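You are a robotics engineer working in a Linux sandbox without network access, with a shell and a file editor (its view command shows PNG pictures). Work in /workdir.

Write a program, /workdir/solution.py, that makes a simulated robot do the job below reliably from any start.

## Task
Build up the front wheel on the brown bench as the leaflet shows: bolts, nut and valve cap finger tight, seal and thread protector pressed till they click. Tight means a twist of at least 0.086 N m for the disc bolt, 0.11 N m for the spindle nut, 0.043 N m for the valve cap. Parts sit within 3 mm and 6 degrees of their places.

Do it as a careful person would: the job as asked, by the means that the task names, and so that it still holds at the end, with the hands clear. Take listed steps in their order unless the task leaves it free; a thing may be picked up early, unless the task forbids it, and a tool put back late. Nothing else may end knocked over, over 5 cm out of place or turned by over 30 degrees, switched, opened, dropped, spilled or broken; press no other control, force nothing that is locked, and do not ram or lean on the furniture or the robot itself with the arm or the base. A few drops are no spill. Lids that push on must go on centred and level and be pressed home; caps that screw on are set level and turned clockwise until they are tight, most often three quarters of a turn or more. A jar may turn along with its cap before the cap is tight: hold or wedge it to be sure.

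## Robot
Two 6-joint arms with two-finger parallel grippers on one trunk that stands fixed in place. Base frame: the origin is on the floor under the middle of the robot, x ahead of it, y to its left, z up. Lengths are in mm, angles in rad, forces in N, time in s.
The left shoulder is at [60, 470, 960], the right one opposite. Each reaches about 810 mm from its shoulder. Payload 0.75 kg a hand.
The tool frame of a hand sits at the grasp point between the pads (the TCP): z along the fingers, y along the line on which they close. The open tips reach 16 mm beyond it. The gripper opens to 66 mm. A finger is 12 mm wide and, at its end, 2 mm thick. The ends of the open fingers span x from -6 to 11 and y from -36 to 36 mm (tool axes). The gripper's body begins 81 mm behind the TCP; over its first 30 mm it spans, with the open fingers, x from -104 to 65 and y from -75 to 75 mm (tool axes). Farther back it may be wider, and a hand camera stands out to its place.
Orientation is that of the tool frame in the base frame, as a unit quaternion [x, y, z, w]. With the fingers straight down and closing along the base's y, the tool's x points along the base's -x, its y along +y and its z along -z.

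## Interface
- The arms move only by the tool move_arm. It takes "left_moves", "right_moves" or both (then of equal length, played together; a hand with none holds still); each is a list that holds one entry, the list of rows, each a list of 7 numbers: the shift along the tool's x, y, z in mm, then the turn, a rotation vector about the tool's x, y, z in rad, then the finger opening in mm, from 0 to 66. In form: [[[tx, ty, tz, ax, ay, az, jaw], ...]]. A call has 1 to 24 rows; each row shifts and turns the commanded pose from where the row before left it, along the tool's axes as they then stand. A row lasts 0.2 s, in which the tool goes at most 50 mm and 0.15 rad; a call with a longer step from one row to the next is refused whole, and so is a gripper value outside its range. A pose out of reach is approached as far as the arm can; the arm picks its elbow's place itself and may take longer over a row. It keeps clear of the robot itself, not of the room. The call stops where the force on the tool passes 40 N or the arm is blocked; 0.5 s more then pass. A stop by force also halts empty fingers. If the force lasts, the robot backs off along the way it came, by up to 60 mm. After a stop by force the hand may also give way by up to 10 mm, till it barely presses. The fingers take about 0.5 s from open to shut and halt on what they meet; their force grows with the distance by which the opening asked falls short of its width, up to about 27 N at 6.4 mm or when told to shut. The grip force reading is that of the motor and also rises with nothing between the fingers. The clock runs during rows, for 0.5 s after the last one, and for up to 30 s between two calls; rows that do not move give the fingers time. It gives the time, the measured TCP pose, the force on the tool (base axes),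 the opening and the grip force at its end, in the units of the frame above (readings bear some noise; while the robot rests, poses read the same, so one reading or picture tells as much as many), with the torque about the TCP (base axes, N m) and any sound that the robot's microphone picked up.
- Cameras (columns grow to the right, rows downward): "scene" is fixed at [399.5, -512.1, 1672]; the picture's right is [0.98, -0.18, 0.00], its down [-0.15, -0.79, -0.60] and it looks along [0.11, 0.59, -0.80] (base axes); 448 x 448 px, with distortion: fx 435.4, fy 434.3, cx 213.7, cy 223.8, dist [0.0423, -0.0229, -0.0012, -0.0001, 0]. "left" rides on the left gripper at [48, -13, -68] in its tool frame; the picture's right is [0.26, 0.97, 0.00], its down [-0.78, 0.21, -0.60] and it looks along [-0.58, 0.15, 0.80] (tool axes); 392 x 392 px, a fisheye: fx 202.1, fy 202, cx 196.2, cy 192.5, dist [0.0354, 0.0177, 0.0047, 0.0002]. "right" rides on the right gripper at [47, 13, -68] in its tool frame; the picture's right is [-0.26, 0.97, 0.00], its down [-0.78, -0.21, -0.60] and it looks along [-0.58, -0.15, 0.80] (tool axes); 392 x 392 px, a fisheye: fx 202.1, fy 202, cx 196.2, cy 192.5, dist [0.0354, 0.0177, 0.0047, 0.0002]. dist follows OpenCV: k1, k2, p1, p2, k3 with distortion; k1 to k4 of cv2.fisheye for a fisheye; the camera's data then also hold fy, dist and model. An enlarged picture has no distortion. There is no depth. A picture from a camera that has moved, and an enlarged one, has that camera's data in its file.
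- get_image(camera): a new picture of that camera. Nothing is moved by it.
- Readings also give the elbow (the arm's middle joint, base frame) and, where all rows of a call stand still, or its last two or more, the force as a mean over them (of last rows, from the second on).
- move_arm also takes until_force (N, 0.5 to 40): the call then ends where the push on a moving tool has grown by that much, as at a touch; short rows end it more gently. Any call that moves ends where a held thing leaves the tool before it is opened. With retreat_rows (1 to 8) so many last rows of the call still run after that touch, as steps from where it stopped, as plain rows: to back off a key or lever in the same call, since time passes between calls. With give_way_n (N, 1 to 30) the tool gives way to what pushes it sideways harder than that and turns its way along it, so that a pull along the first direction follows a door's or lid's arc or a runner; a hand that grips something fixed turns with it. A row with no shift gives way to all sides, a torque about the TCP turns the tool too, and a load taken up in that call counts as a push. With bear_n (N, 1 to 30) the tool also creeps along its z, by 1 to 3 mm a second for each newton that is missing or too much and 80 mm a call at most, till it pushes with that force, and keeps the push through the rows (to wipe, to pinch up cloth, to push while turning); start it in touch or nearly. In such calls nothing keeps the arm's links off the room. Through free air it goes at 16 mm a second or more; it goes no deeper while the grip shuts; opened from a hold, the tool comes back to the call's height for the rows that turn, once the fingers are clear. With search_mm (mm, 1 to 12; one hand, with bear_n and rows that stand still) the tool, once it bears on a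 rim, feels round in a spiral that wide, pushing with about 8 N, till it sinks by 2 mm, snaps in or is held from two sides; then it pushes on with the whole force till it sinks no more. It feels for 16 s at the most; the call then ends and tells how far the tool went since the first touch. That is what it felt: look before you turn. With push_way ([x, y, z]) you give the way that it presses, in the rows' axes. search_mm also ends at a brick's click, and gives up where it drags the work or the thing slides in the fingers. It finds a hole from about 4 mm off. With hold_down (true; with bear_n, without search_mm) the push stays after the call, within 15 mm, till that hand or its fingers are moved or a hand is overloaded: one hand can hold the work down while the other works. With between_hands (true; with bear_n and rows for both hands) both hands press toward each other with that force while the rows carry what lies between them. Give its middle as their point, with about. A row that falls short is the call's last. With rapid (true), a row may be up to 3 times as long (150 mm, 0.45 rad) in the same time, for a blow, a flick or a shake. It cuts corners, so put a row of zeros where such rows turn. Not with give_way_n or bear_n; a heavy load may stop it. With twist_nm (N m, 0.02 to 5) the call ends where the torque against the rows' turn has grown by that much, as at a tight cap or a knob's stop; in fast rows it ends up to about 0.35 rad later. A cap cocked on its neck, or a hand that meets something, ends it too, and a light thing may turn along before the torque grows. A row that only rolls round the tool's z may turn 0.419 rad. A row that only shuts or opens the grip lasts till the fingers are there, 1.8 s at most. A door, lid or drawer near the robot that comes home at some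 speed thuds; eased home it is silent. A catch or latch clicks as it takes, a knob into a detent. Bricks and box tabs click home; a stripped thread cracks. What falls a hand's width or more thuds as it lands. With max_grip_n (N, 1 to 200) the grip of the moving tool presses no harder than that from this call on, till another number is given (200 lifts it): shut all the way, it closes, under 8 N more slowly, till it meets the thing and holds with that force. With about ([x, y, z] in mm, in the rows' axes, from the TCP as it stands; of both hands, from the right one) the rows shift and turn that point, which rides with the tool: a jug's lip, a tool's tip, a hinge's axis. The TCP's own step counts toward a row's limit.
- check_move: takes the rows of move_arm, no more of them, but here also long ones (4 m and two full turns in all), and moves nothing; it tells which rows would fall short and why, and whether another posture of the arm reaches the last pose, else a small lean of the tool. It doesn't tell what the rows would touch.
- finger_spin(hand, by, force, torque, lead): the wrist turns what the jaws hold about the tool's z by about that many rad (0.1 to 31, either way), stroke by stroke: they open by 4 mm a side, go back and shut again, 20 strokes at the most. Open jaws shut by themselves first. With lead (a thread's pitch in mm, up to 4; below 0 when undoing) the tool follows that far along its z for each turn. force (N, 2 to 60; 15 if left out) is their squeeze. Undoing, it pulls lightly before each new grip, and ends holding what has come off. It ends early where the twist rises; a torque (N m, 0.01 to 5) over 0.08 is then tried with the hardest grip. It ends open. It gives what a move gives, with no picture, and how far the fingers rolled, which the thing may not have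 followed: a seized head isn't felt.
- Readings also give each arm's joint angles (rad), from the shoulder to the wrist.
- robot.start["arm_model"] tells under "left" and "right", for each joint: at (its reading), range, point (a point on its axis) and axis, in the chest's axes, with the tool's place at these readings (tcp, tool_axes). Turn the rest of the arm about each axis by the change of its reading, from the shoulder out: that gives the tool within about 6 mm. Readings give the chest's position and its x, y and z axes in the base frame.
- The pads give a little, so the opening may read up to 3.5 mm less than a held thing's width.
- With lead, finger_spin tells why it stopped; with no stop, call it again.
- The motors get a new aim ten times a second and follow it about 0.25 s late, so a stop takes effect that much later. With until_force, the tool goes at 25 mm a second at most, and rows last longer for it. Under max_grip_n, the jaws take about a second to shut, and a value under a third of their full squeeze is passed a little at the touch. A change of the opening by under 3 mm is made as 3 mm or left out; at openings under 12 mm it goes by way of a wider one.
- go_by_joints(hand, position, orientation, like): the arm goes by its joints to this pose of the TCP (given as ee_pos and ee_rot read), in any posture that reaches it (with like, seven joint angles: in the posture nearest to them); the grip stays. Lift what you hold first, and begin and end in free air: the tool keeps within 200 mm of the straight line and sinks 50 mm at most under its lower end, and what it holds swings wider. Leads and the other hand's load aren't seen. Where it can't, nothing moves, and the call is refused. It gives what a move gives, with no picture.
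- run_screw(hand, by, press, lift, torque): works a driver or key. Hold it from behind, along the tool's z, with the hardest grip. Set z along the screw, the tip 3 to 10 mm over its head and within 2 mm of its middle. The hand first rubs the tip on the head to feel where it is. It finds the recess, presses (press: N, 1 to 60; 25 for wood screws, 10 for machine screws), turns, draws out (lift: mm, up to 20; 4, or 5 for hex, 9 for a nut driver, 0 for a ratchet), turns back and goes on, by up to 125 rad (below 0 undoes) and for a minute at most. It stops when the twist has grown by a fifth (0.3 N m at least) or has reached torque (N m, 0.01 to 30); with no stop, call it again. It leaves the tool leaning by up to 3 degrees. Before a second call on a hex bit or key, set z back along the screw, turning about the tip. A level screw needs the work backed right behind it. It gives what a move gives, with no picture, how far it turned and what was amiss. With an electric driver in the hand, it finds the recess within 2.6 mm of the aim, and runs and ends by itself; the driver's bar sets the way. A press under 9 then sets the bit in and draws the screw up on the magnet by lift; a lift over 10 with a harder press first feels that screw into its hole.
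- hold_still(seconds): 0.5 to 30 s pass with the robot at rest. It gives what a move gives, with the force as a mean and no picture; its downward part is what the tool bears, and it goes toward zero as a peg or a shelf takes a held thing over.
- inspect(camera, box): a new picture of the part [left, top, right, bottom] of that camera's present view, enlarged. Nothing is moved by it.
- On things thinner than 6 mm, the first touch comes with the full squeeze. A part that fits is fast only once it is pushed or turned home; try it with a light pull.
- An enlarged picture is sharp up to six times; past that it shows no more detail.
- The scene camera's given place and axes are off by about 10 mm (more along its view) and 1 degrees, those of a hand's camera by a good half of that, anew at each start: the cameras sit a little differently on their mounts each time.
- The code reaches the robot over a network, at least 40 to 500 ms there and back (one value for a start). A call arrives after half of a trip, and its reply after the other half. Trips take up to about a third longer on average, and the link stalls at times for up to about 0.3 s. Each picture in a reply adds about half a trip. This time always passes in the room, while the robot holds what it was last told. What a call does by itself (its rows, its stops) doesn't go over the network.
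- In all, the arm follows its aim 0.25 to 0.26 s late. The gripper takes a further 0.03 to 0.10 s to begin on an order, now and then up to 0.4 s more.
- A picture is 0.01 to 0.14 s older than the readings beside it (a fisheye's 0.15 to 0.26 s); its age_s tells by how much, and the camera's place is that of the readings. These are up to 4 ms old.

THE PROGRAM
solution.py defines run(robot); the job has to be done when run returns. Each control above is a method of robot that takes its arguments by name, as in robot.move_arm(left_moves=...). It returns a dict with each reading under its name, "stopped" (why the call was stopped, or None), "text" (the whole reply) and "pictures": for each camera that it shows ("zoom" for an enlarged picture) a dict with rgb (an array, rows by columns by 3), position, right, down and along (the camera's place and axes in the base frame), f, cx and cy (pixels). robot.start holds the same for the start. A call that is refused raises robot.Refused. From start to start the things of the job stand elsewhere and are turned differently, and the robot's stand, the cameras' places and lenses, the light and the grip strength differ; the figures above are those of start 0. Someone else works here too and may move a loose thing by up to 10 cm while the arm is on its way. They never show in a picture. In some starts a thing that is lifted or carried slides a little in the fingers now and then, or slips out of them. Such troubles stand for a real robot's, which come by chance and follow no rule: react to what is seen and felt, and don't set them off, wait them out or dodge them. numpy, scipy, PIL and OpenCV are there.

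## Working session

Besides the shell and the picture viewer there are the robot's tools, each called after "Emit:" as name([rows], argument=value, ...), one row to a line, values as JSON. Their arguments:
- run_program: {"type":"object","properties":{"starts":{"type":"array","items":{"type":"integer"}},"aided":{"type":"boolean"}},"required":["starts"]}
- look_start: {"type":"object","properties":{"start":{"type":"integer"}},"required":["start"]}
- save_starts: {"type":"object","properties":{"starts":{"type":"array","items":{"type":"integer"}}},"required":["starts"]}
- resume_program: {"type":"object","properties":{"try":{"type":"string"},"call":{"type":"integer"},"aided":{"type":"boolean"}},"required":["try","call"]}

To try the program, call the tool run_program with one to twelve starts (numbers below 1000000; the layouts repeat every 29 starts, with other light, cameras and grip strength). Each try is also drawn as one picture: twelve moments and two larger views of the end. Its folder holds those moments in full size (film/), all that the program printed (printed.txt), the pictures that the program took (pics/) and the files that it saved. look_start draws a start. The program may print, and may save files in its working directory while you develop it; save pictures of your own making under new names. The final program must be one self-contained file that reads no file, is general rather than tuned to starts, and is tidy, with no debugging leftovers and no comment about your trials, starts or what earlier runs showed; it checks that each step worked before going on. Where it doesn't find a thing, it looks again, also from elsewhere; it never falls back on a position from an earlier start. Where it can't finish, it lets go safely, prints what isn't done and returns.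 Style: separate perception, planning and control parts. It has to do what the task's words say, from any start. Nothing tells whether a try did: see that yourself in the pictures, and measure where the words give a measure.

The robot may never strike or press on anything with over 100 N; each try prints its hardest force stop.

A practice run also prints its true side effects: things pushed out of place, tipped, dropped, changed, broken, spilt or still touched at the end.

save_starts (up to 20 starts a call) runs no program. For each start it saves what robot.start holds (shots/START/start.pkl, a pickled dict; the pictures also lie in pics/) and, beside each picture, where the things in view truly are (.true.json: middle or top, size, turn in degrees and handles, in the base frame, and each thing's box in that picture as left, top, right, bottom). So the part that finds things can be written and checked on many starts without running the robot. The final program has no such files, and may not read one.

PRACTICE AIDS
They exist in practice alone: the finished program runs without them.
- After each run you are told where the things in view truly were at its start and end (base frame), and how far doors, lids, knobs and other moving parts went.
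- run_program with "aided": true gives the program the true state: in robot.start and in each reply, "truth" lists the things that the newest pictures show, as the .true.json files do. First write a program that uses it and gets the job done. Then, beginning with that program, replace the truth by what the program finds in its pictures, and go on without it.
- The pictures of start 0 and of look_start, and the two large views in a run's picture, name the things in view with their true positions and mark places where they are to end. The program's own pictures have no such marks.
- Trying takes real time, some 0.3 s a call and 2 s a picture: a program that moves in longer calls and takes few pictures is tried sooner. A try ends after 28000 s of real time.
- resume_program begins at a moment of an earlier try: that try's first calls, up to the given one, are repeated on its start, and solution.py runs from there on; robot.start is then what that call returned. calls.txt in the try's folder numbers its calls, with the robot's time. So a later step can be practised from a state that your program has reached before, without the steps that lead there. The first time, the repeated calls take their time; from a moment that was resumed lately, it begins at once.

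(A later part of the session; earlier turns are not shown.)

Emit:
run_program(starts=[10,16,17,25,12,18,13,7,14,20,4,23], aided=true)

```text
start 10: the program ran to its end; ended at 480 s after 419 calls; force stops 0; side effects: fw bolt0 is still touched; picture: runs/061_start10/film.png
truly, at the start (base frame, mm): long distance tube middle [427.0, -271.0, 770.0], turned -150.0 degrees; ball bearing middle [528.0, -157.0, 746.0], turned -92.0 degrees; brake disc middle [630.0, 640.0, 758.0], turned -108.0 degrees; short collar middle [387.0, -192.0, 751.0], turned -40.0 degrees; spindle washer middle [409.0, -78.0, 755.0], turned -83.0 degrees; dust seal middle [438.0, -167.0, 744.0], turned -95.0 degrees; disc bolt middle [467.0, -252.0, 749.0], turned 4.0 degrees; disc bolt middle [533.0, -245.0, 758.0], turned -83.0 degrees; disc bolt middle [573.0, -240.0, 758.0], turned -83.0 degrees; disc bolt middle [613.0, -236.0, 758.0], turned -83.0 degrees; spindle nut middle [423.0, 73.0, 745.0], turned -73.0 degrees; valve cap middle [538.0, -110.0, 748.0], turned -124.0 degrees; washer peg middle [409.0, -78.0, 749.0], turned -83.0 degrees; red lead middle [479.0, -450.0, 743.0]; bolt block middle [553.0, -243.0, 750.0], turned -83.0 degrees; red plug middle [576.0, -428.0, 746.0], turned -90.0 degrees
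truly, at the end (base frame, mm): long distance tube middle [412.0, -3.0, 770.0], turned -125.0 degrees; ball bearing middle [528.0, -157.0, 746.0], turned -92.0 degrees; brake disc middle [630.0, 640.0, 758.0], turned -108.0 degrees; short collar middle [472.0, -108.0, 751.0], turned -39.0 degrees; spindle washer middle [409.0, -78.0, 755.0], turned -83.0 degrees; dust seal middle [438.0, -167.0, 744.0], turned -95.0 degrees; disc bolt middle [471.0, -108.0, 839.0], turned 139.0 degrees; disc bolt middle [533.0, -245.0, 758.0], turned -83.0 degrees; disc bolt middle [573.0, -240.0, 758.0], turned -83.0 degrees; disc bolt middle [613.0, -236.0, 758.0], turned -83.0 degrees; spindle nut middle [423.0, 73.0, 745.0], turned -73.0 degrees; valve cap middle [538.0, -110.0, 748.0], turned -124.0 degrees; washer peg middle [409.0, -78.0, 749.0], turned -83.0 degrees; bolt block middle [553.0, -243.0, 750.0], turned -83.0 degrees; red lead middle [479.0, -450.0, 743.0]; green lead middle [479.0, -549.0, 743.0]
1@263 [('disc bolt', array([ 464., -253.,  749.]))] 12
disc bolt -> ok;

start 16: the program ran to its end; ended at 601 s after 376 calls; force stops 0; side effects: fw bolt0 is still touched; picture: runs/061_start16/film.png
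truly, at the start (base frame, mm): long distance tube middle [357.0, -305.0, 770.0], turned -42.0 degrees; ball bearing middle [636.0, -235.0, 746.0], turned -22.0 degrees; brake disc middle [529.0, 618.0, 758.0], turned -87.0 degrees; short collar middle [519.0, -193.0, 751.0], turned 180.0 degrees; spindle washer middle [356.0, -64.0, 755.0], turned -99.0 degrees; dust seal middle [365.0, -162.0, 744.0], turned 140.0 degrees; disc bolt middle [461.0, -211.0, 749.0], turned -44.0 degrees; disc bolt middle [448.0, -252.0, 758.0], turned -90.0 degrees; disc bolt middle [488.0, -252.0, 758.0], turned -90.0 degrees; disc bolt middle [528.0, -252.0, 758.0], turned -90.0 degrees; spindle nut middle [512.0, -101.0, 745.0], turned -72.0 degrees; thread protector middle [370.0, 378.0, 748.0], turned -102.0 degrees; valve cap middle [434.0, -105.0, 748.0], turned -120.0 degrees; bolt block middle [468.0, -252.0, 750.0], turned -90.0 degrees; washer peg middle [356.0, -64.0, 749.0], turned -99.0 degrees; red lead middle [429.0, -450.0, 743.0]
truly, at the end (base frame, mm): long distance tube middle [357.0, -305.0, 770.0], turned -42.0 degrees; ball bearing middle [636.0, -235.0, 746.0], turned -22.0 degrees; brake disc middle [529.0, 618.0, 758.0], turned -87.0 degrees; short collar middle [389.0, -2.0, 751.0], turned 143.0 degrees; spindle washer middle [356.0, -64.0, 755.0], turned -99.0 degrees; dust seal middle [365.0, -162.0, 744.0], turned 140.0 degrees; disc bolt middle [387.0, -5.0, 841.0], turned 69.0 degrees; disc bolt middle [448.0, -252.0, 758.0], turned -90.0 degrees; disc bolt middle [488.0, -252.0, 758.0], turned -90.0 degrees; disc bolt middle [528.0, -252.0, 758.0], turned -90.0 degrees; spindle nut middle [512.0, -101.0, 745.0], turned -72.0 degrees; thread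 protector middle [370.0, 378.0, 748.0], turned -102.0 degrees; valve cap middle [434.0, -105.0, 748.0], turned -120.0 degrees; washer peg middle [356.0, -64.0, 749.0], turned -99.0 degrees; bolt block middle [468.0, -252.0, 750.0], turned -90.0 degrees; red lead middle [429.0, -450.0, 743.0]
1@262 [('disc bolt', array([ 464., -206.,  749.]))] 12
disc bolt -> ok;

start 17: the program ran to its end; ended at 335 s after 309 calls; force stops 0; side effects: fw bolt0 is still touched; picture: runs/061_start17/film.png
truly, at the start (base frame, mm): long distance tube middle [694.0, -184.0, 770.0], turned -13.0 degrees; ball bearing middle [390.0, -155.0, 746.0], turned -80.0 degrees; brake disc middle [521.0, 679.0, 758.0], turned -94.0 degrees; short collar middle [385.0, 64.0, 751.0], turned -88.0 degrees; spindle washer middle [504.0, -131.0, 755.0], turned -83.0 degrees; dust seal middle [449.0, -144.0, 744.0], turned -89.0 degrees; disc bolt middle [416.0, -213.0, 749.0], turned -142.0 degrees; disc bolt middle [513.0, -211.0, 758.0], turned -84.0 degrees; disc bolt middle [553.0, -207.0, 758.0], turned -84.0 degrees; disc bolt middle [593.0, -203.0, 758.0], turned -84.0 degrees; spindle nut middle [537.0, -73.0, 745.0], turned -60.0 degrees; thread protector middle [478.0, 493.0, 748.0], turned -92.0 degrees; valve cap middle [412.0, 138.0, 748.0], turned -83.0 degrees; washer peg middle [504.0, -131.0, 749.0], turned -83.0 degrees; bolt block middle [533.0, -209.0, 750.0], turned -84.0 degrees; red lead middle [479.0, -400.0, 743.0]
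truly, at the end (base frame, mm): long distance tube middle [694.0, -184.0, 770.0], turned -13.0 degrees; ball bearing middle [390.0, -155.0, 746.0], turned -80.0 degrees; brake disc middle [521.0, 679.0, 758.0], turned -94.0 degrees; short collar middle [386.0, 63.0, 751.0], turned -88.0 degrees; spindle washer middle [504.0, -131.0, 755.0], turned -83.0 degrees; dust seal middle [449.0, -144.0, 744.0], turned -89.0 degrees; disc bolt middle [387.0, 61.0, 843.0], turned -162.0 degrees; disc bolt middle [513.0, -211.0, 758.0], turned -84.0 degrees; disc bolt middle [553.0, -207.0, 758.0], turned -84.0 degrees; disc bolt middle [593.0, -203.0, 758.0], turned -84.0 degrees; spindle nut middle [537.0, -73.0, 745.0], turned -60.0 degrees; washer peg middle [504.0, -131.0, 749.0], turned -83.0 degrees; green lead middle [479.0, -499.0, 743.0]; red lead middle [479.0, -400.0, 743.0]; bolt block middle [533.0, -209.0, 750.0], turned -84.0 degrees; green plug middle [576.0, -476.0, 746.0], turned -90.0 degrees
1@260 [('disc bolt', array([ 418., -218.,  749.]))] 12
disc bolt -> ok;

start 25: the program ran to its end; ended at 637 s after 544 calls; force stops 0; side effects: none; picture: runs/061_start25/film.png
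truly, at the start (base frame, mm): long distance tube middle [487.0, -151.0, 770.0], turned -42.0 degrees; ball bearing middle [404.0, -135.0, 746.0], turned -88.0 degrees; brake disc middle [393.0, 670.0, 758.0], turned -81.0 degrees; short collar middle [584.0, -117.0, 751.0], turned 43.0 degrees; spindle washer middle [262.0, 4.0, 755.0], turned -96.0 degrees; dust seal middle [274.0, -103.0, 744.0], turned -53.0 degrees; disc bolt middle [351.0, -120.0, 749.0], turned 27.0 degrees; disc bolt middle [356.0, -193.0, 758.0], turned -87.0 degrees; disc bolt middle [396.0, -191.0, 758.0], turned -87.0 degrees; disc bolt middle [436.0, -189.0, 758.0], turned -87.0 degrees; spindle nut middle [267.0, 134.0, 745.0], turned -128.0 degrees; thread protector middle [324.0, 507.0, 748.0], turned -100.0 degrees; valve cap middle [249.0, 71.0, 748.0], turned -95.0 degrees; bolt block middle [376.0, -192.0, 750.0], turned -87.0 degrees; washer peg middle [262.0, 4.0, 749.0], turned -96.0 degrees; red plug middle [426.0, -378.0, 746.0], turned -90.0 degrees
truly, at the end (base frame, mm): long distance tube middle [487.0, -151.0, 770.0], turned -42.0 degrees; ball bearing middle [404.0, -135.0, 746.0], turned -88.0 degrees; brake disc middle [393.0, 670.0, 758.0], turned -81.0 degrees; short collar middle [584.0, -117.0, 751.0], turned 43.0 degrees; spindle washer middle [262.0, 4.0, 755.0], turned -96.0 degrees; dust seal middle [274.0, -103.0, 744.0], turned -53.0 degrees; disc bolt middle [351.0, -120.0, 749.0], turned 27.0 degrees; disc bolt middle [356.0, -193.0, 758.0], turned -87.0 degrees; disc bolt middle [396.0, -191.0, 758.0], turned -87.0 degrees; disc bolt middle [436.0, -189.0, 758.0], turned -87.0 degrees; spindle nut middle [267.0, 134.0, 745.0], turned -128.0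 degrees; thread protector middle [324.0, 507.0, 748.0], turned -100.0 degrees; valve cap middle [249.0, 71.0, 748.0], turned -95.0 degrees; bolt block middle [376.0, -192.0, 750.0], turned -87.0 degrees; washer peg middle [262.0, 4.0, 749.0], turned -96.0 degrees; red plug middle [426.0, -378.0, 746.0], turned -90.0 degrees
1@261 [('disc bolt', array([ 354., -117.,  749.]))] 12
[264 318s] TROUBLE the disc bolt isn't where it was @see<take<ready_to_raise<ferry_to_stand
[320 382s] TROUBLE the disc bolt isn't where it was @see<take<ready_to_raise<ferry_to_stand
[377 446s] TROUBLE the disc bolt isn't where it was @see<take<ready_to_raise<ferry_to_stand
[430 508s] TROUBLE the disc bolt isn't where it was @see<take<ready_to_raise<ferry_to_stand
[489 574s] TROUBLE the disc bolt isn't where it was @see<take<ready_to_raise<ferry_to_stand
[544 637s] TROUBLE the disc bolt isn't where it was @see<take<ready_to_raise<ferry_to_stand
[544 637s] say:112 < carry_out:31 < trial:20 < run:27 RuntimeError('dev stop')

start 12: the program ran to its end; ended at 871 s after 658 calls; force stops 0; side effects: none; picture: runs/061_start12/film.png
truly, at the start (base frame, mm): long distance tube middle [657.0, -208.0, 770.0], turned 157.0 degrees; ball bearing middle [497.0, -182.0, 746.0], turned 118.0 degrees; brake disc middle [506.0, 625.0, 758.0], turned -64.0 degrees; short collar middle [290.0, 219.0, 751.0], turned -158.0 degrees; spindle washer middle [429.0, -174.0, 755.0], turned -69.0 degrees; dust seal middle [313.0, -165.0, 744.0], turned -87.0 degrees; disc bolt middle [384.0, -285.0, 758.0], turned -94.0 degrees; disc bolt middle [424.0, -287.0, 758.0], turned -94.0 degrees; disc bolt middle [464.0, -290.0, 758.0], turned -94.0 degrees; disc bolt middle [504.0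, -292.0, 758.0], turned -94.0 degrees; spindle nut middle [361.0, 90.0, 745.0], turned -104.0 degrees; thread protector middle [339.0, 334.0, 748.0], turned -63.0 degrees; valve cap middle [320.0, 10.0, 748.0], turned -94.0 degrees; washer peg middle [429.0, -174.0, 749.0], turned -69.0 degrees; bolt block middle [444.0, -289.0, 750.0], turned -94.0 degrees; red lead middle [379.0, -450.0, 743.0]
truly, at the end (base frame, mm): long distance tube middle [657.0, -208.0, 770.0], turned 157.0 degrees; ball bearing middle [497.0, -182.0, 746.0], turned 118.0 degrees; brake disc middle [506.0, 625.0, 758.0], turned -64.0 degrees; short collar middle [342.0, -77.0, 751.0], turned -66.0 degrees; spindle washer middle [429.0, -174.0, 755.0], turned -69.0 degrees; dust seal middle [313.0, -165.0, 744.0], turned -87.0 degrees; disc bolt middle [384.0, -285.0, 758.0], turned -94.0 degrees; disc bolt middle [424.0, -287.0, 758.0], turned -94.0 degrees; disc bolt middle [464.0, -290.0, 758.0], turned -94.0 degrees; disc bolt middle [504.0, -292.0, 758.0], turned -94.0 degrees; thread protector middle [339.0, 334.0, 748.0], turned -63.0 degrees; valve cap middle [340.0, 10.0, 748.0], turned -105.0 degrees; washer peg middle [429.0, -174.0, 749.0], turned -69.0 degrees; red lead middle [379.0, -450.0, 743.0]; green lead middle [379.0, -549.0, 743.0]; red plug middle [476.0, -474.0, 746.0], turned -90.0 degrees
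lying [256 359s] TROUBLE the short collar isn't in the fingers @check_grip<take<ready_to_raise<ferry
[315 429s] TROUBLE the short collar isn't in the fingers @check_grip<take<ready_to_raise<ferry
[378 501s] TROUBLE the short collar isn't in the fingers @check_grip<take<ready_to_raise<ferry
short collar raised True [([342.0, -77.0, 751.0], -66.0, 180, [740.0, 761.0])]; lying valve cap raised True [([340.0, 10.0, 748.0], -105.0, 0, [740.0, 755.0])];

start 18: the program ran to its end; ended at 618 s after 483 calls; force stops 0; side effects: none; picture: runs/061_start18/film.png
truly, at the start (base frame, mm): long distance tube middle [700.0, -180.0, 770.0], turned 119.0 degrees; ball bearing middle [575.0, -199.0, 746.0], turned -14.0 degrees; brake disc middle [479.0, 630.0, 758.0], turned -104.0 degrees; short collar middle [311.0, -194.0, 751.0], turned -10.0 degrees; spindle washer middle [360.0, -112.0, 755.0], turned -91.0 degrees; dust seal middle [421.0, -168.0, 744.0], turned -160.0 degrees; disc bolt middle [344.0, -288.0, 758.0], turned -76.0 degrees; disc bolt middle [383.0, -278.0, 758.0], turned -76.0 degrees; disc bolt middle [421.0, -269.0, 758.0], turned -76.0 degrees; disc bolt middle [460.0, -259.0, 758.0], turned -76.0 degrees; spindle nut middle [429.0, -78.0, 745.0], turned -93.0 degrees; valve cap middle [319.0, -9.0, 748.0], turned -60.0 degrees; washer peg middle [360.0, -112.0, 749.0], turned -91.0 degrees; bolt block middle [402.0, -274.0, 750.0], turned -76.0 degrees; bench wheel middle [605.0, 180.0, 826.0], turned -90.0 degrees
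truly, at the end (base frame, mm): long distance tube middle [700.0, -180.0, 770.0], turned 119.0 degrees; ball bearing middle [575.0, -199.0, 746.0], turned -14.0 degrees; brake disc middle [479.0, 630.0, 758.0], turned -104.0 degrees; short collar middle [469.0, -149.0, 751.0], turned -73.0 degrees; spindle washer middle [360.0, -112.0, 755.0], turned -91.0 degrees; dust seal middle [421.0, -168.0, 744.0], turned -160.0 degrees; disc bolt middle [344.0, -288.0, 758.0], turned -76.0 degrees; disc bolt middle [383.0, -278.0, 758.0], turned -76.0 degrees; disc bolt middle [421.0, -269.0, 758.0], turned -76.0 degrees; disc bolt middle [460.0, -259.0, 758.0], turned -76.0 degrees; spindle nut middle [429.0, -78.0, 745.0], turned -93.0 degrees; valve cap middle [319.0, -9.0, 748.0], turned -60.0 degrees; bolt block middle [402.0, -274.0, 750.0], turned -76.0 degrees; red lead middle [379.0, -450.0, 743.0]; red plug middle [476.0, -428.0, 746.0], turned -90.0 degrees; green lead middle [379.0, -549.0, 743.0]
lying [171 247s] TROUBLE the short collar isn't in the fingers @check_grip<take<ready_to_raise<ferry
[236 320s] TROUBLE the short collar isn't in the fingers @check_grip<take<ready_to_raise<ferry
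[299 394s] TROUBLE the short collar isn't in the fingers @check_grip<take<ready_to_raise<ferry
[360 469s] TROUBLE the short collar isn't in the fingers @check_grip<take<ready_to_raise<ferry
[419 542s] TROUBLE the short collar isn't in the fingers @check_grip<take<ready_to_raise<ferry
[483 618s] TROUBLE the short collar isn't in the fingers @check_grip<take<ready_to_raise<ferry
[483 618s] say:112 < carry_out:31 < run:38 RuntimeError('dev stop')

start 13: the program ran to its end; ended at 901 s after 637 calls; force stops 0; side effects: none; picture: runs/061_start13/film.png
truly, at the start (base frame, mm): long distance tube middle [671.0, -289.0, 770.0], turned -98.0 degrees; ball bearing middle [509.0, -223.0, 746.0], turned -101.0 degrees; brake disc middle [489.0, 551.0, 758.0], turned -94.0 degrees; short collar middle [292.0, 63.0, 751.0], turned 150.0 degrees; spindle washer middle [320.0, -164.0, 755.0], turned -84.0 degrees; dust seal middle [411.0, -198.0, 744.0], turned -78.0 degrees; disc bolt middle [378.0, -288.0, 758.0], turned -101.0 degrees; disc bolt middle [417.0, -295.0, 758.0], turned -101.0 degrees; disc bolt middle [457.0, -303.0, 758.0], turned -101.0 degrees; disc bolt middle [496.0, -310.0, 758.0], turned -101.0 degrees; spindle nut middle [353.0, 7.0, 745.0], turned -100.0 degrees; thread protector middle [335.0, 426.0, 748.0], turned -63.0 degrees; valve cap middle [302.0, 5.0, 748.0], turned -100.0 degrees; washer peg middle [320.0, -164.0, 749.0], turned -84.0 degrees; bolt block middle [437.0, -299.0, 750.0], turned -101.0 degrees; bench wheel middle [605.0, 130.0, 826.0], turned -90.0 degrees
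truly, at the end (base frame, mm): long distance tube middle [671.0, -289.0, 770.0], turned -98.0 degrees; brake disc middle [489.0, 551.0, 758.0], turned -94.0 degrees; short collar middle [292.0, 63.0, 751.0], turned 150.0 degrees; spindle washer middle [320.0, -164.0, 755.0], turned -84.0 degrees; dust seal middle [411.0, -198.0, 744.0], turned -78.0 degrees; disc bolt middle [378.0, -288.0, 758.0], turned -101.0 degrees; disc bolt middle [417.0, -295.0, 758.0], turned -101.0 degrees; spindle nut middle [353.0, 7.0, 745.0], turned -100.0 degrees; thread protector middle [108.0, -158.0, 55.0], turned -57.0 degrees; valve cap middle [311.0, -15.0, 748.0], turned -56.0 degrees; bolt block middle [437.0, -299.0, 750.0], turned -101.0 degrees; red plug middle [476.0, -478.0, 746.0], turned -90.0 degrees; disc rest middle [489.0, 551.0, 748.0], turned -4.0 degrees; red plug middle [476.0, -524.0, 746.0], turned -90.0 degrees; green plug middle [476.0, -576.0, 746.0], turned -90.0 degrees; red lead middle [379.0, -500.0, 743.0]
lying valve cap raised True [([311.0, -15.0, 748.0], -56.0, 0, [740.0, 755.0])]; thread protector FAIL the thread protector isn't to be seen;

start 7: the program ran to its end; ended at 766 s after 545 calls; force stops 0; side effects: none; picture: runs/061_start7/film.png
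truly, at the start (base frame, mm): long distance tube middle [663.0, -170.0, 770.0], turned -78.0 degrees; ball bearing middle [453.0, -104.0, 746.0], turned 81.0 degrees; brake disc middle [417.0, 686.0, 758.0], turned -70.0 degrees; short collar middle [368.0, -94.0, 751.0], turned 21.0 degrees; spindle washer middle [289.0, -72.0, 755.0], turned -112.0 degrees; dust seal middle [315.0, -131.0, 744.0], turned -82.0 degrees; disc bolt middle [258.0, -217.0, 758.0], turned -82.0 degrees; disc bolt middle [298.0, -212.0, 758.0], turned -82.0 degrees; disc bolt middle [337.0, -207.0, 758.0], turned -82.0 degrees; disc bolt middle [377.0, -201.0, 758.0], turned -82.0 degrees; spindle nut middle [274.0, 7.0, 745.0], turned -70.0 degrees; thread protector middle [314.0, 484.0, 748.0], turned -128.0 degrees; valve cap middle [262.0, 48.0, 748.0], turned -111.0 degrees; washer peg middle [289.0, -72.0, 749.0], turned -112.0 degrees; bolt block middle [318.0, -209.0, 750.0], turned -82.0 degrees; bench wheel middle [555.0, 230.0, 826.0], turned -90.0 degrees
truly, at the end (base frame, mm): long distance tube middle [663.0, -170.0, 770.0], turned -78.0 degrees; ball bearing middle [453.0, -104.0, 746.0], turned 81.0 degrees; brake disc middle [417.0, 686.0, 758.0], turned -70.0 degrees; short collar middle [349.0, -76.0, 751.0], turned -63.0 degrees; spindle washer middle [275.0, 75.0, 741.0], turned -79.0 degrees; dust seal middle [315.0, -131.0, 744.0], turned -82.0 degrees; disc bolt middle [258.0, -217.0, 758.0], turned -82.0 degrees; disc bolt middle [298.0, -212.0, 758.0], turned -82.0 degrees; disc bolt middle [337.0, -207.0, 758.0], turned -82.0 degrees; disc bolt middle [377.0, -201.0, 758.0], turned -82.0 degrees; spindle nut middle [274.0, 8.0, 745.0], turned -70.0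 degrees; thread protector middle [338.0, 561.0, 748.0], turned -76.0 degrees; valve cap middle [409.0, -151.0, 747.0], turned -161.0 degrees; washer peg middle [289.0, -72.0, 749.0], turned -112.0 degrees; green lead middle [329.0, -499.0, 743.0]; green plug middle [426.0, -476.0, 746.0], turned -90.0 degrees
lying short collar raised True [([349.0, -76.0, 751.0], -63.0, 0, [740.0, 761.0])]; lying valve cap raised True [([409.0, -151.0, 747.0], -161.0, 180, [740.0, 755.0])]; upright upright [468 650s] TROUBLE no free way to the washer @hover<take<fetch<<lambda>
washer -> ok;

start 14: the program ran to its end; ended at 636 s after 465 calls; force stops 0; side effects: none; picture: runs/061_start14/film.png
truly, at the start (base frame, mm): long distance tube middle [540.0, -171.0, 770.0], turned 152.0 degrees; ball bearing middle [619.0, -124.0, 746.0], turned 149.0 degrees; brake disc middle [542.0, 671.0, 758.0], turned -85.0 degrees; short collar middle [288.0, 164.0, 751.0], turned -150.0 degrees; spindle washer middle [307.0, -1.0, 755.0], turned -101.0 degrees; dust seal middle [350.0, -157.0, 744.0], turned -79.0 degrees; disc bolt middle [344.0, -230.0, 758.0], turned -86.0 degrees; disc bolt middle [384.0, -227.0, 758.0], turned -86.0 degrees; disc bolt middle [424.0, -224.0, 758.0], turned -86.0 degrees; disc bolt middle [464.0, -221.0, 758.0], turned -86.0 degrees; spindle nut middle [439.0, -117.0, 745.0], turned -119.0 degrees; thread protector middle [359.0, 551.0, 748.0], turned -125.0 degrees; valve cap middle [404.0, -59.0, 748.0], turned -79.0 degrees; washer peg middle [307.0, -1.0, 749.0], turned -101.0 degrees; bolt block middle [404.0, -225.0, 750.0], turned -86.0 degrees; red lead middle [379.0, -400.0, 743.0]
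truly, at the end (base frame, mm): long distance tube middle [357.0, -28.0, 770.0], turned 177.0 degrees; ball bearing middle [619.0, -124.0, 746.0], turned 149.0 degrees; brake disc middle [542.0, 671.0, 758.0], turned -85.0 degrees; short collar middle [288.0, 164.0, 751.0], turned -150.0 degrees; spindle washer middle [310.0, 72.0, 741.0], turned -23.0 degrees; dust seal middle [350.0, -157.0, 744.0], turned -79.0 degrees; disc bolt middle [344.0, -230.0, 758.0], turned -86.0 degrees; disc bolt middle [384.0, -227.0, 758.0], turned -86.0 degrees; disc bolt middle [424.0, -224.0, 758.0], turned -86.0 degrees; disc bolt middle [464.0, -221.0, 758.0], turned -86.0 degrees; spindle nut middle [439.0, -117.0, 745.0], turned -119.0 degrees; thread protector middle [410.0, 503.0, 748.0], turned -124.0 degrees; valve cap middle [386.0, -76.0, 748.0], turned 13.0 degrees; washer peg middle [307.0, -1.0, 749.0], turned -101.0 degrees; green lead middle [379.0, -499.0, 743.0]; red lead middle [379.0, -400.0, 743.0]
lying valve cap raised True [([386.0, -76.0, 748.0], 13.0, 0, [740.0, 755.0])]; distance tube FAIL the right arm can't take a pose that the step needs; thread protector FAIL the thread protector isn't where it was; upright washer -> ok;

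start 20: the program ran to its end; ended at 745 s after 522 calls; force stops 0; side effects: none; picture: runs/061_start20/film.png
truly, at the start (base frame, mm): long distance tube middle [396.0, -120.0, 770.0], turned 125.0 degrees; ball bearing middle [586.0, -117.0, 746.0], turned -117.0 degrees; brake disc middle [475.0, 656.0, 758.0], turned -96.0 degrees; short collar middle [296.0, -133.0, 751.0], turned -111.0 degrees; spindle washer middle [450.0, -120.0, 755.0], turned -81.0 degrees; dust seal middle [348.0, -114.0, 744.0], turned -95.0 degrees; disc bolt middle [383.0, -233.0, 758.0], turned -72.0 degrees; disc bolt middle [421.0, -221.0, 758.0], turned -72.0 degrees; disc bolt middle [459.0, -208.0, 758.0], turned -72.0 degrees; disc bolt middle [497.0, -196.0, 758.0], turned -72.0 degrees; spindle nut middle [383.0, -56.0, 745.0], turned -111.0 degrees; thread protector middle [323.0, 393.0, 748.0], turned -90.0 degrees; valve cap middle [314.0, 99.0, 748.0], turned -80.0 degrees; bolt block middle [440.0, -214.0, 750.0], turned -72.0 degrees; washer peg middle [450.0, -120.0, 749.0], turned -81.0 degrees; red lead middle [379.0, -400.0, 743.0]
truly, at the end (base frame, mm): long distance tube middle [342.0, 30.0, 770.0], turned -100.0 degrees; ball bearing middle [586.0, -117.0, 746.0], turned -117.0 degrees; brake disc middle [475.0, 656.0, 758.0], turned -96.0 degrees; short collar middle [296.0, -133.0, 751.0], turned -111.0 degrees; spindle washer middle [450.0, -120.0, 755.0], turned -81.0 degrees; dust seal middle [348.0, -114.0, 744.0], turned -95.0 degrees; disc bolt middle [383.0, -233.0, 758.0], turned -72.0 degrees; disc bolt middle [421.0, -221.0, 758.0], turned -72.0 degrees; disc bolt middle [459.0, -208.0, 758.0], turned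 -72.0 degrees; disc bolt middle [497.0, -196.0, 758.0], turned -72.0 degrees; spindle nut middle [383.0, -56.0, 745.0], turned -111.0 degrees; thread protector middle [323.0, 393.0, 748.0], turned -90.0 degrees; valve cap middle [326.0, 70.0, 748.0], turned -127.0 degrees; washer peg middle [450.0, -120.0, 749.0], turned -81.0 degrees; green lead middle [379.0, -499.0, 743.0]; red lead middle [379.0, -400.0, 743.0]
lying valve cap raised True [([326.0, 70.0, 748.0], -127.0, 0, [740.0, 755.0])]; lying distance tube raised True [([342.0, 30.0, 770.0], -100.0, 0, [740.0, 800.0])];

start 4: the program ran to its end; ended at 659 s after 465 calls; force stops 0; side effects: none; picture: runs/061_start4/film.png
truly, at the start (base frame, mm): long distance tube middle [625.0, -74.0, 770.0], turned -89.0 degrees; ball bearing middle [501.0, -77.0, 746.0], turned 172.0 degrees; brake disc middle [444.0, 702.0, 758.0], turned -96.0 degrees; short collar middle [354.0, -145.0, 751.0], turned 23.0 degrees; spindle washer middle [433.0, -16.0, 755.0], turned -102.0 degrees; dust seal middle [406.0, -90.0, 744.0], turned -54.0 degrees; disc bolt middle [400.0, -150.0, 758.0], turned -90.0 degrees; disc bolt middle [440.0, -150.0, 758.0], turned -90.0 degrees; disc bolt middle [480.0, -150.0, 758.0], turned -90.0 degrees; disc bolt middle [520.0, -150.0, 758.0], turned -90.0 degrees; spindle nut middle [498.0, 15.0, 745.0], turned -80.0 degrees; thread protector middle [376.0, 518.0, 748.0], turned -105.0 degrees; valve cap middle [359.0, 165.0, 748.0], turned -78.0 degrees; washer peg middle [433.0, -16.0, 749.0], turned -102.0 degrees; bolt block middle [460.0, -150.0, 750.0], turned -90.0 degrees
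truly, at the end (base frame, mm): long distance tube middle [625.0, -74.0, 770.0], turned -89.0 degrees; ball bearing middle [501.0, -77.0, 746.0], turned 172.0 degrees; brake disc middle [444.0, 702.0, 758.0], turned -96.0 degrees; short collar middle [386.0, 96.0, 751.0], turned -172.0 degrees; spindle washer middle [358.0, -8.0, 741.0], turned -163.0 degrees; dust seal middle [406.0, -90.0, 744.0], turned -54.0 degrees; disc bolt middle [400.0, -150.0, 758.0], turned -90.0 degrees; disc bolt middle [440.0, -150.0, 758.0], turned -90.0 degrees; disc bolt middle [480.0, -150.0, 758.0], turned -90.0 degrees; disc bolt middle [520.0, -150.0, 758.0], turned -90.0 degrees; spindle nut middle [498.0, 15.0, 745.0], turned -80.0 degrees; thread protector middle [347.0, 73.0, 748.0], turned 45.0 degrees; valve cap middle [359.0, 165.0, 748.0], turned -78.0 degrees; washer peg middle [433.0, -16.0, 749.0], turned -102.0 degrees; bolt block middle [460.0, -150.0, 750.0], turned -90.0 degrees; green lead middle [429.0, -449.0, 743.0]
upright upright washer -> ok; lying short collar raised True [([386.0, 96.0, 751.0], -172.0, 0, [740.0, 761.0])];

start 23: the program ran to its end; ended at 1174 s after 827 calls; force stops 0; side effects: none; picture: runs/061_start23/film.png
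truly, at the start (base frame, mm): long distance tube middle [604.0, -145.0, 770.0], turned 95.0 degrees; ball bearing middle [248.0, -175.0, 746.0], turned -92.0 degrees; brake disc middle [399.0, 668.0, 758.0], turned -104.0 degrees; short collar middle [538.0, -105.0, 751.0], turned -15.0 degrees; spindle washer middle [260.0, -2.0, 755.0], turned -104.0 degrees; dust seal middle [313.0, -109.0, 744.0], turned 168.0 degrees; disc bolt middle [310.0, -228.0, 758.0], turned -75.0 degrees; disc bolt middle [348.0, -217.0, 758.0], turned -75.0 degrees; disc bolt middle [387.0, -207.0, 758.0], turned -75.0 degrees; disc bolt middle [426.0, -197.0, 758.0], turned -75.0 degrees; spindle nut middle [374.0, -50.0, 745.0], turned -62.0 degrees; thread protector middle [293.0, 480.0, 748.0], turned -113.0 degrees; valve cap middle [267.0, 56.0, 748.0], turned -76.0 degrees; washer peg middle [260.0, -2.0, 749.0], turned -104.0 degrees; bolt block middle [368.0, -212.0, 750.0], turned -75.0 degrees; bench wheel middle [555.0, 230.0, 826.0], turned -90.0 degrees
truly, at the end (base frame, mm): long distance tube middle [604.0, -145.0, 770.0], turned 95.0 degrees; ball bearing middle [248.0, -175.0, 746.0], turned -92.0 degrees; brake disc middle [399.0, 668.0, 758.0], turned -104.0 degrees; short collar middle [369.0, -151.0, 751.0], turned 24.0 degrees; spindle washer middle [291.0, -46.0, 741.0], turned -66.0 degrees; dust seal middle [313.0, -109.0, 744.0], turned 168.0 degrees; disc bolt middle [310.0, -228.0, 758.0], turned -75.0 degrees; disc bolt middle [348.0, -217.0, 758.0], turned -75.0 degrees; disc bolt middle [387.0, -207.0, 758.0], turned -75.0 degrees; disc bolt middle [426.0, -197.0, 758.0], turned -75.0 degrees; spindle nut middle [374.0, -50.0, 745.0], turned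 -62.0 degrees; thread protector middle [293.0, 480.0, 748.0], turned -113.0 degrees; valve cap middle [391.0, -136.0, 748.0], turned -46.0 degrees; red plug middle [426.0, -378.0, 746.0], turned -90.0 degrees; bolt block middle [368.0, -212.0, 750.0], turned -75.0 degrees; red plug middle [426.0, -424.0, 746.0], turned -90.0 degrees
upright washer -> ok; lying short collar raised True [([369.0, -151.0, 751.0], 24.0, 0, [740.0, 761.0])]; valve cap FAIL the valve cap isn't to be seen;
```

```bash
cd /workdir; ls; ls runs | tail -15; wc -l src/*.py; cat dev/exp_lie.py
```

```text
dev
mont.py
pics
runs
shots
solution.py
src
src_060
start0
060_start3
060_start5
060_start9
061_start10
061_start12
061_start13
061_start14
061_start16
061_start17
061_start18
061_start20
061_start23
061_start25
061_start4
061_start7
   159 src/a_geometry.py
    21 src/b_parts.py
   313 src/c_vision.py
   148 src/c_wshapes.py
   123 src/d_calib.py
   307 src/e_sight.py
   570 src/f_plan.py
   225 src/g_arm.py
   186 src/h_handling.py
   284 src/i_shop.py
   414 src/j_steps.py
    51 src/k_main.py
  2801 total
import sys; sys.path.insert(0,'/workdir/dev')
from rig import *
def topple(shop,kind,rng):
    part=shop.part(kind);ls=np.array([-15,-5,5])*DEG if kind is not WASHER else LEANS
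    hand,m=shop.best_hand(part,ls)
    if m<0: return False
    shop.use(hand).take(part,ls);arm=hand.arm
    lean=55*DEG if kind is not WASHER else hand.lean
    for _ in range(3000):
        spot=shop.room.hub*[1,1,0]+[rng.uniform(-270,-120),rng.uniform(-420,300),BENCH]
        tool=hand_pose(spot+(18+.4*max(kind.toe,0))*UP,hand.planner.bearing_of(spot)+rng.uniform(-1.5,1.5),lean)
        if shop.room.is_free(spot) and hand.planner.reaches(tool,.8) and hand.planner.clearance(tool,45,load=arm.load)>8: break
    arm.travel(tool);arm.grip(45);hand.part=None;arm.load=();arm.wait(2)
    shop.recover(Lost(part,'here'));say('truth',tr(kind.name.split()[-1]))
    return True
@guarded
def run(robot):
    shop=Workshop(robot);shop.get_bearings();st=start_no()%29;rng=np.random.default_rng(start_no())
    def trial(kind):
        t=carry_out(shop,lambda:shop.fetch(kind,LEANS));print(kind.name,'->',t or 'ok',end='; ')
        if t is None: shop.left.see_hold()
    if st in(10,16,17,25):
        shop.survey();checkpoint(shop,1);print([(p.kind.name,p.middle.round()) for p in shop.parts if p.lying],len(shop.parts))
        if st==10: shop.ferry(shop.part(TUBE),LEANS)
        for p in list(shop.parts):
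            if p.kind is BOLT and not p.lying: shop.parts.remove(p)
        return trial(BOLT)
    shop.parts=true_parts(st);t=[t for n,t in things(st) if t['name'].endswith('brake disc')][0];shop.disc=pose(at=[*t['centre'][:2],DISC_REST]);shop.note_parts()
    K=[TUBE,COLLAR,CAP,TUBE,PROTECTOR,WASHER];k=start_no()%6;done=[]
    for kind in K[k:]+K[:k]:
        if robot.t>620 or kind in done: continue
        done.append(kind)
        try:
            if topple(shop,kind,rng): 
                part=shop.part(kind);print('lying' if part.lying else 'upright',end=' ')
                if kind is WASHER: trial(kind);shop.clear_hands()
                elif part.lying:
                    t=carry_out(shop,lambda:shop.ferry(part,LEANS));shop.use(shop.left).hover(part,LEANS);print(kind.name,t or 'raised',shop.left.eye.check_part(part,5),tr(kind.name.split()[-1]),end='; ')
        except Trouble as e: print(kind.name,'FAIL',e,end='; ');shop.lost.clear();shop.clear_hands()
```

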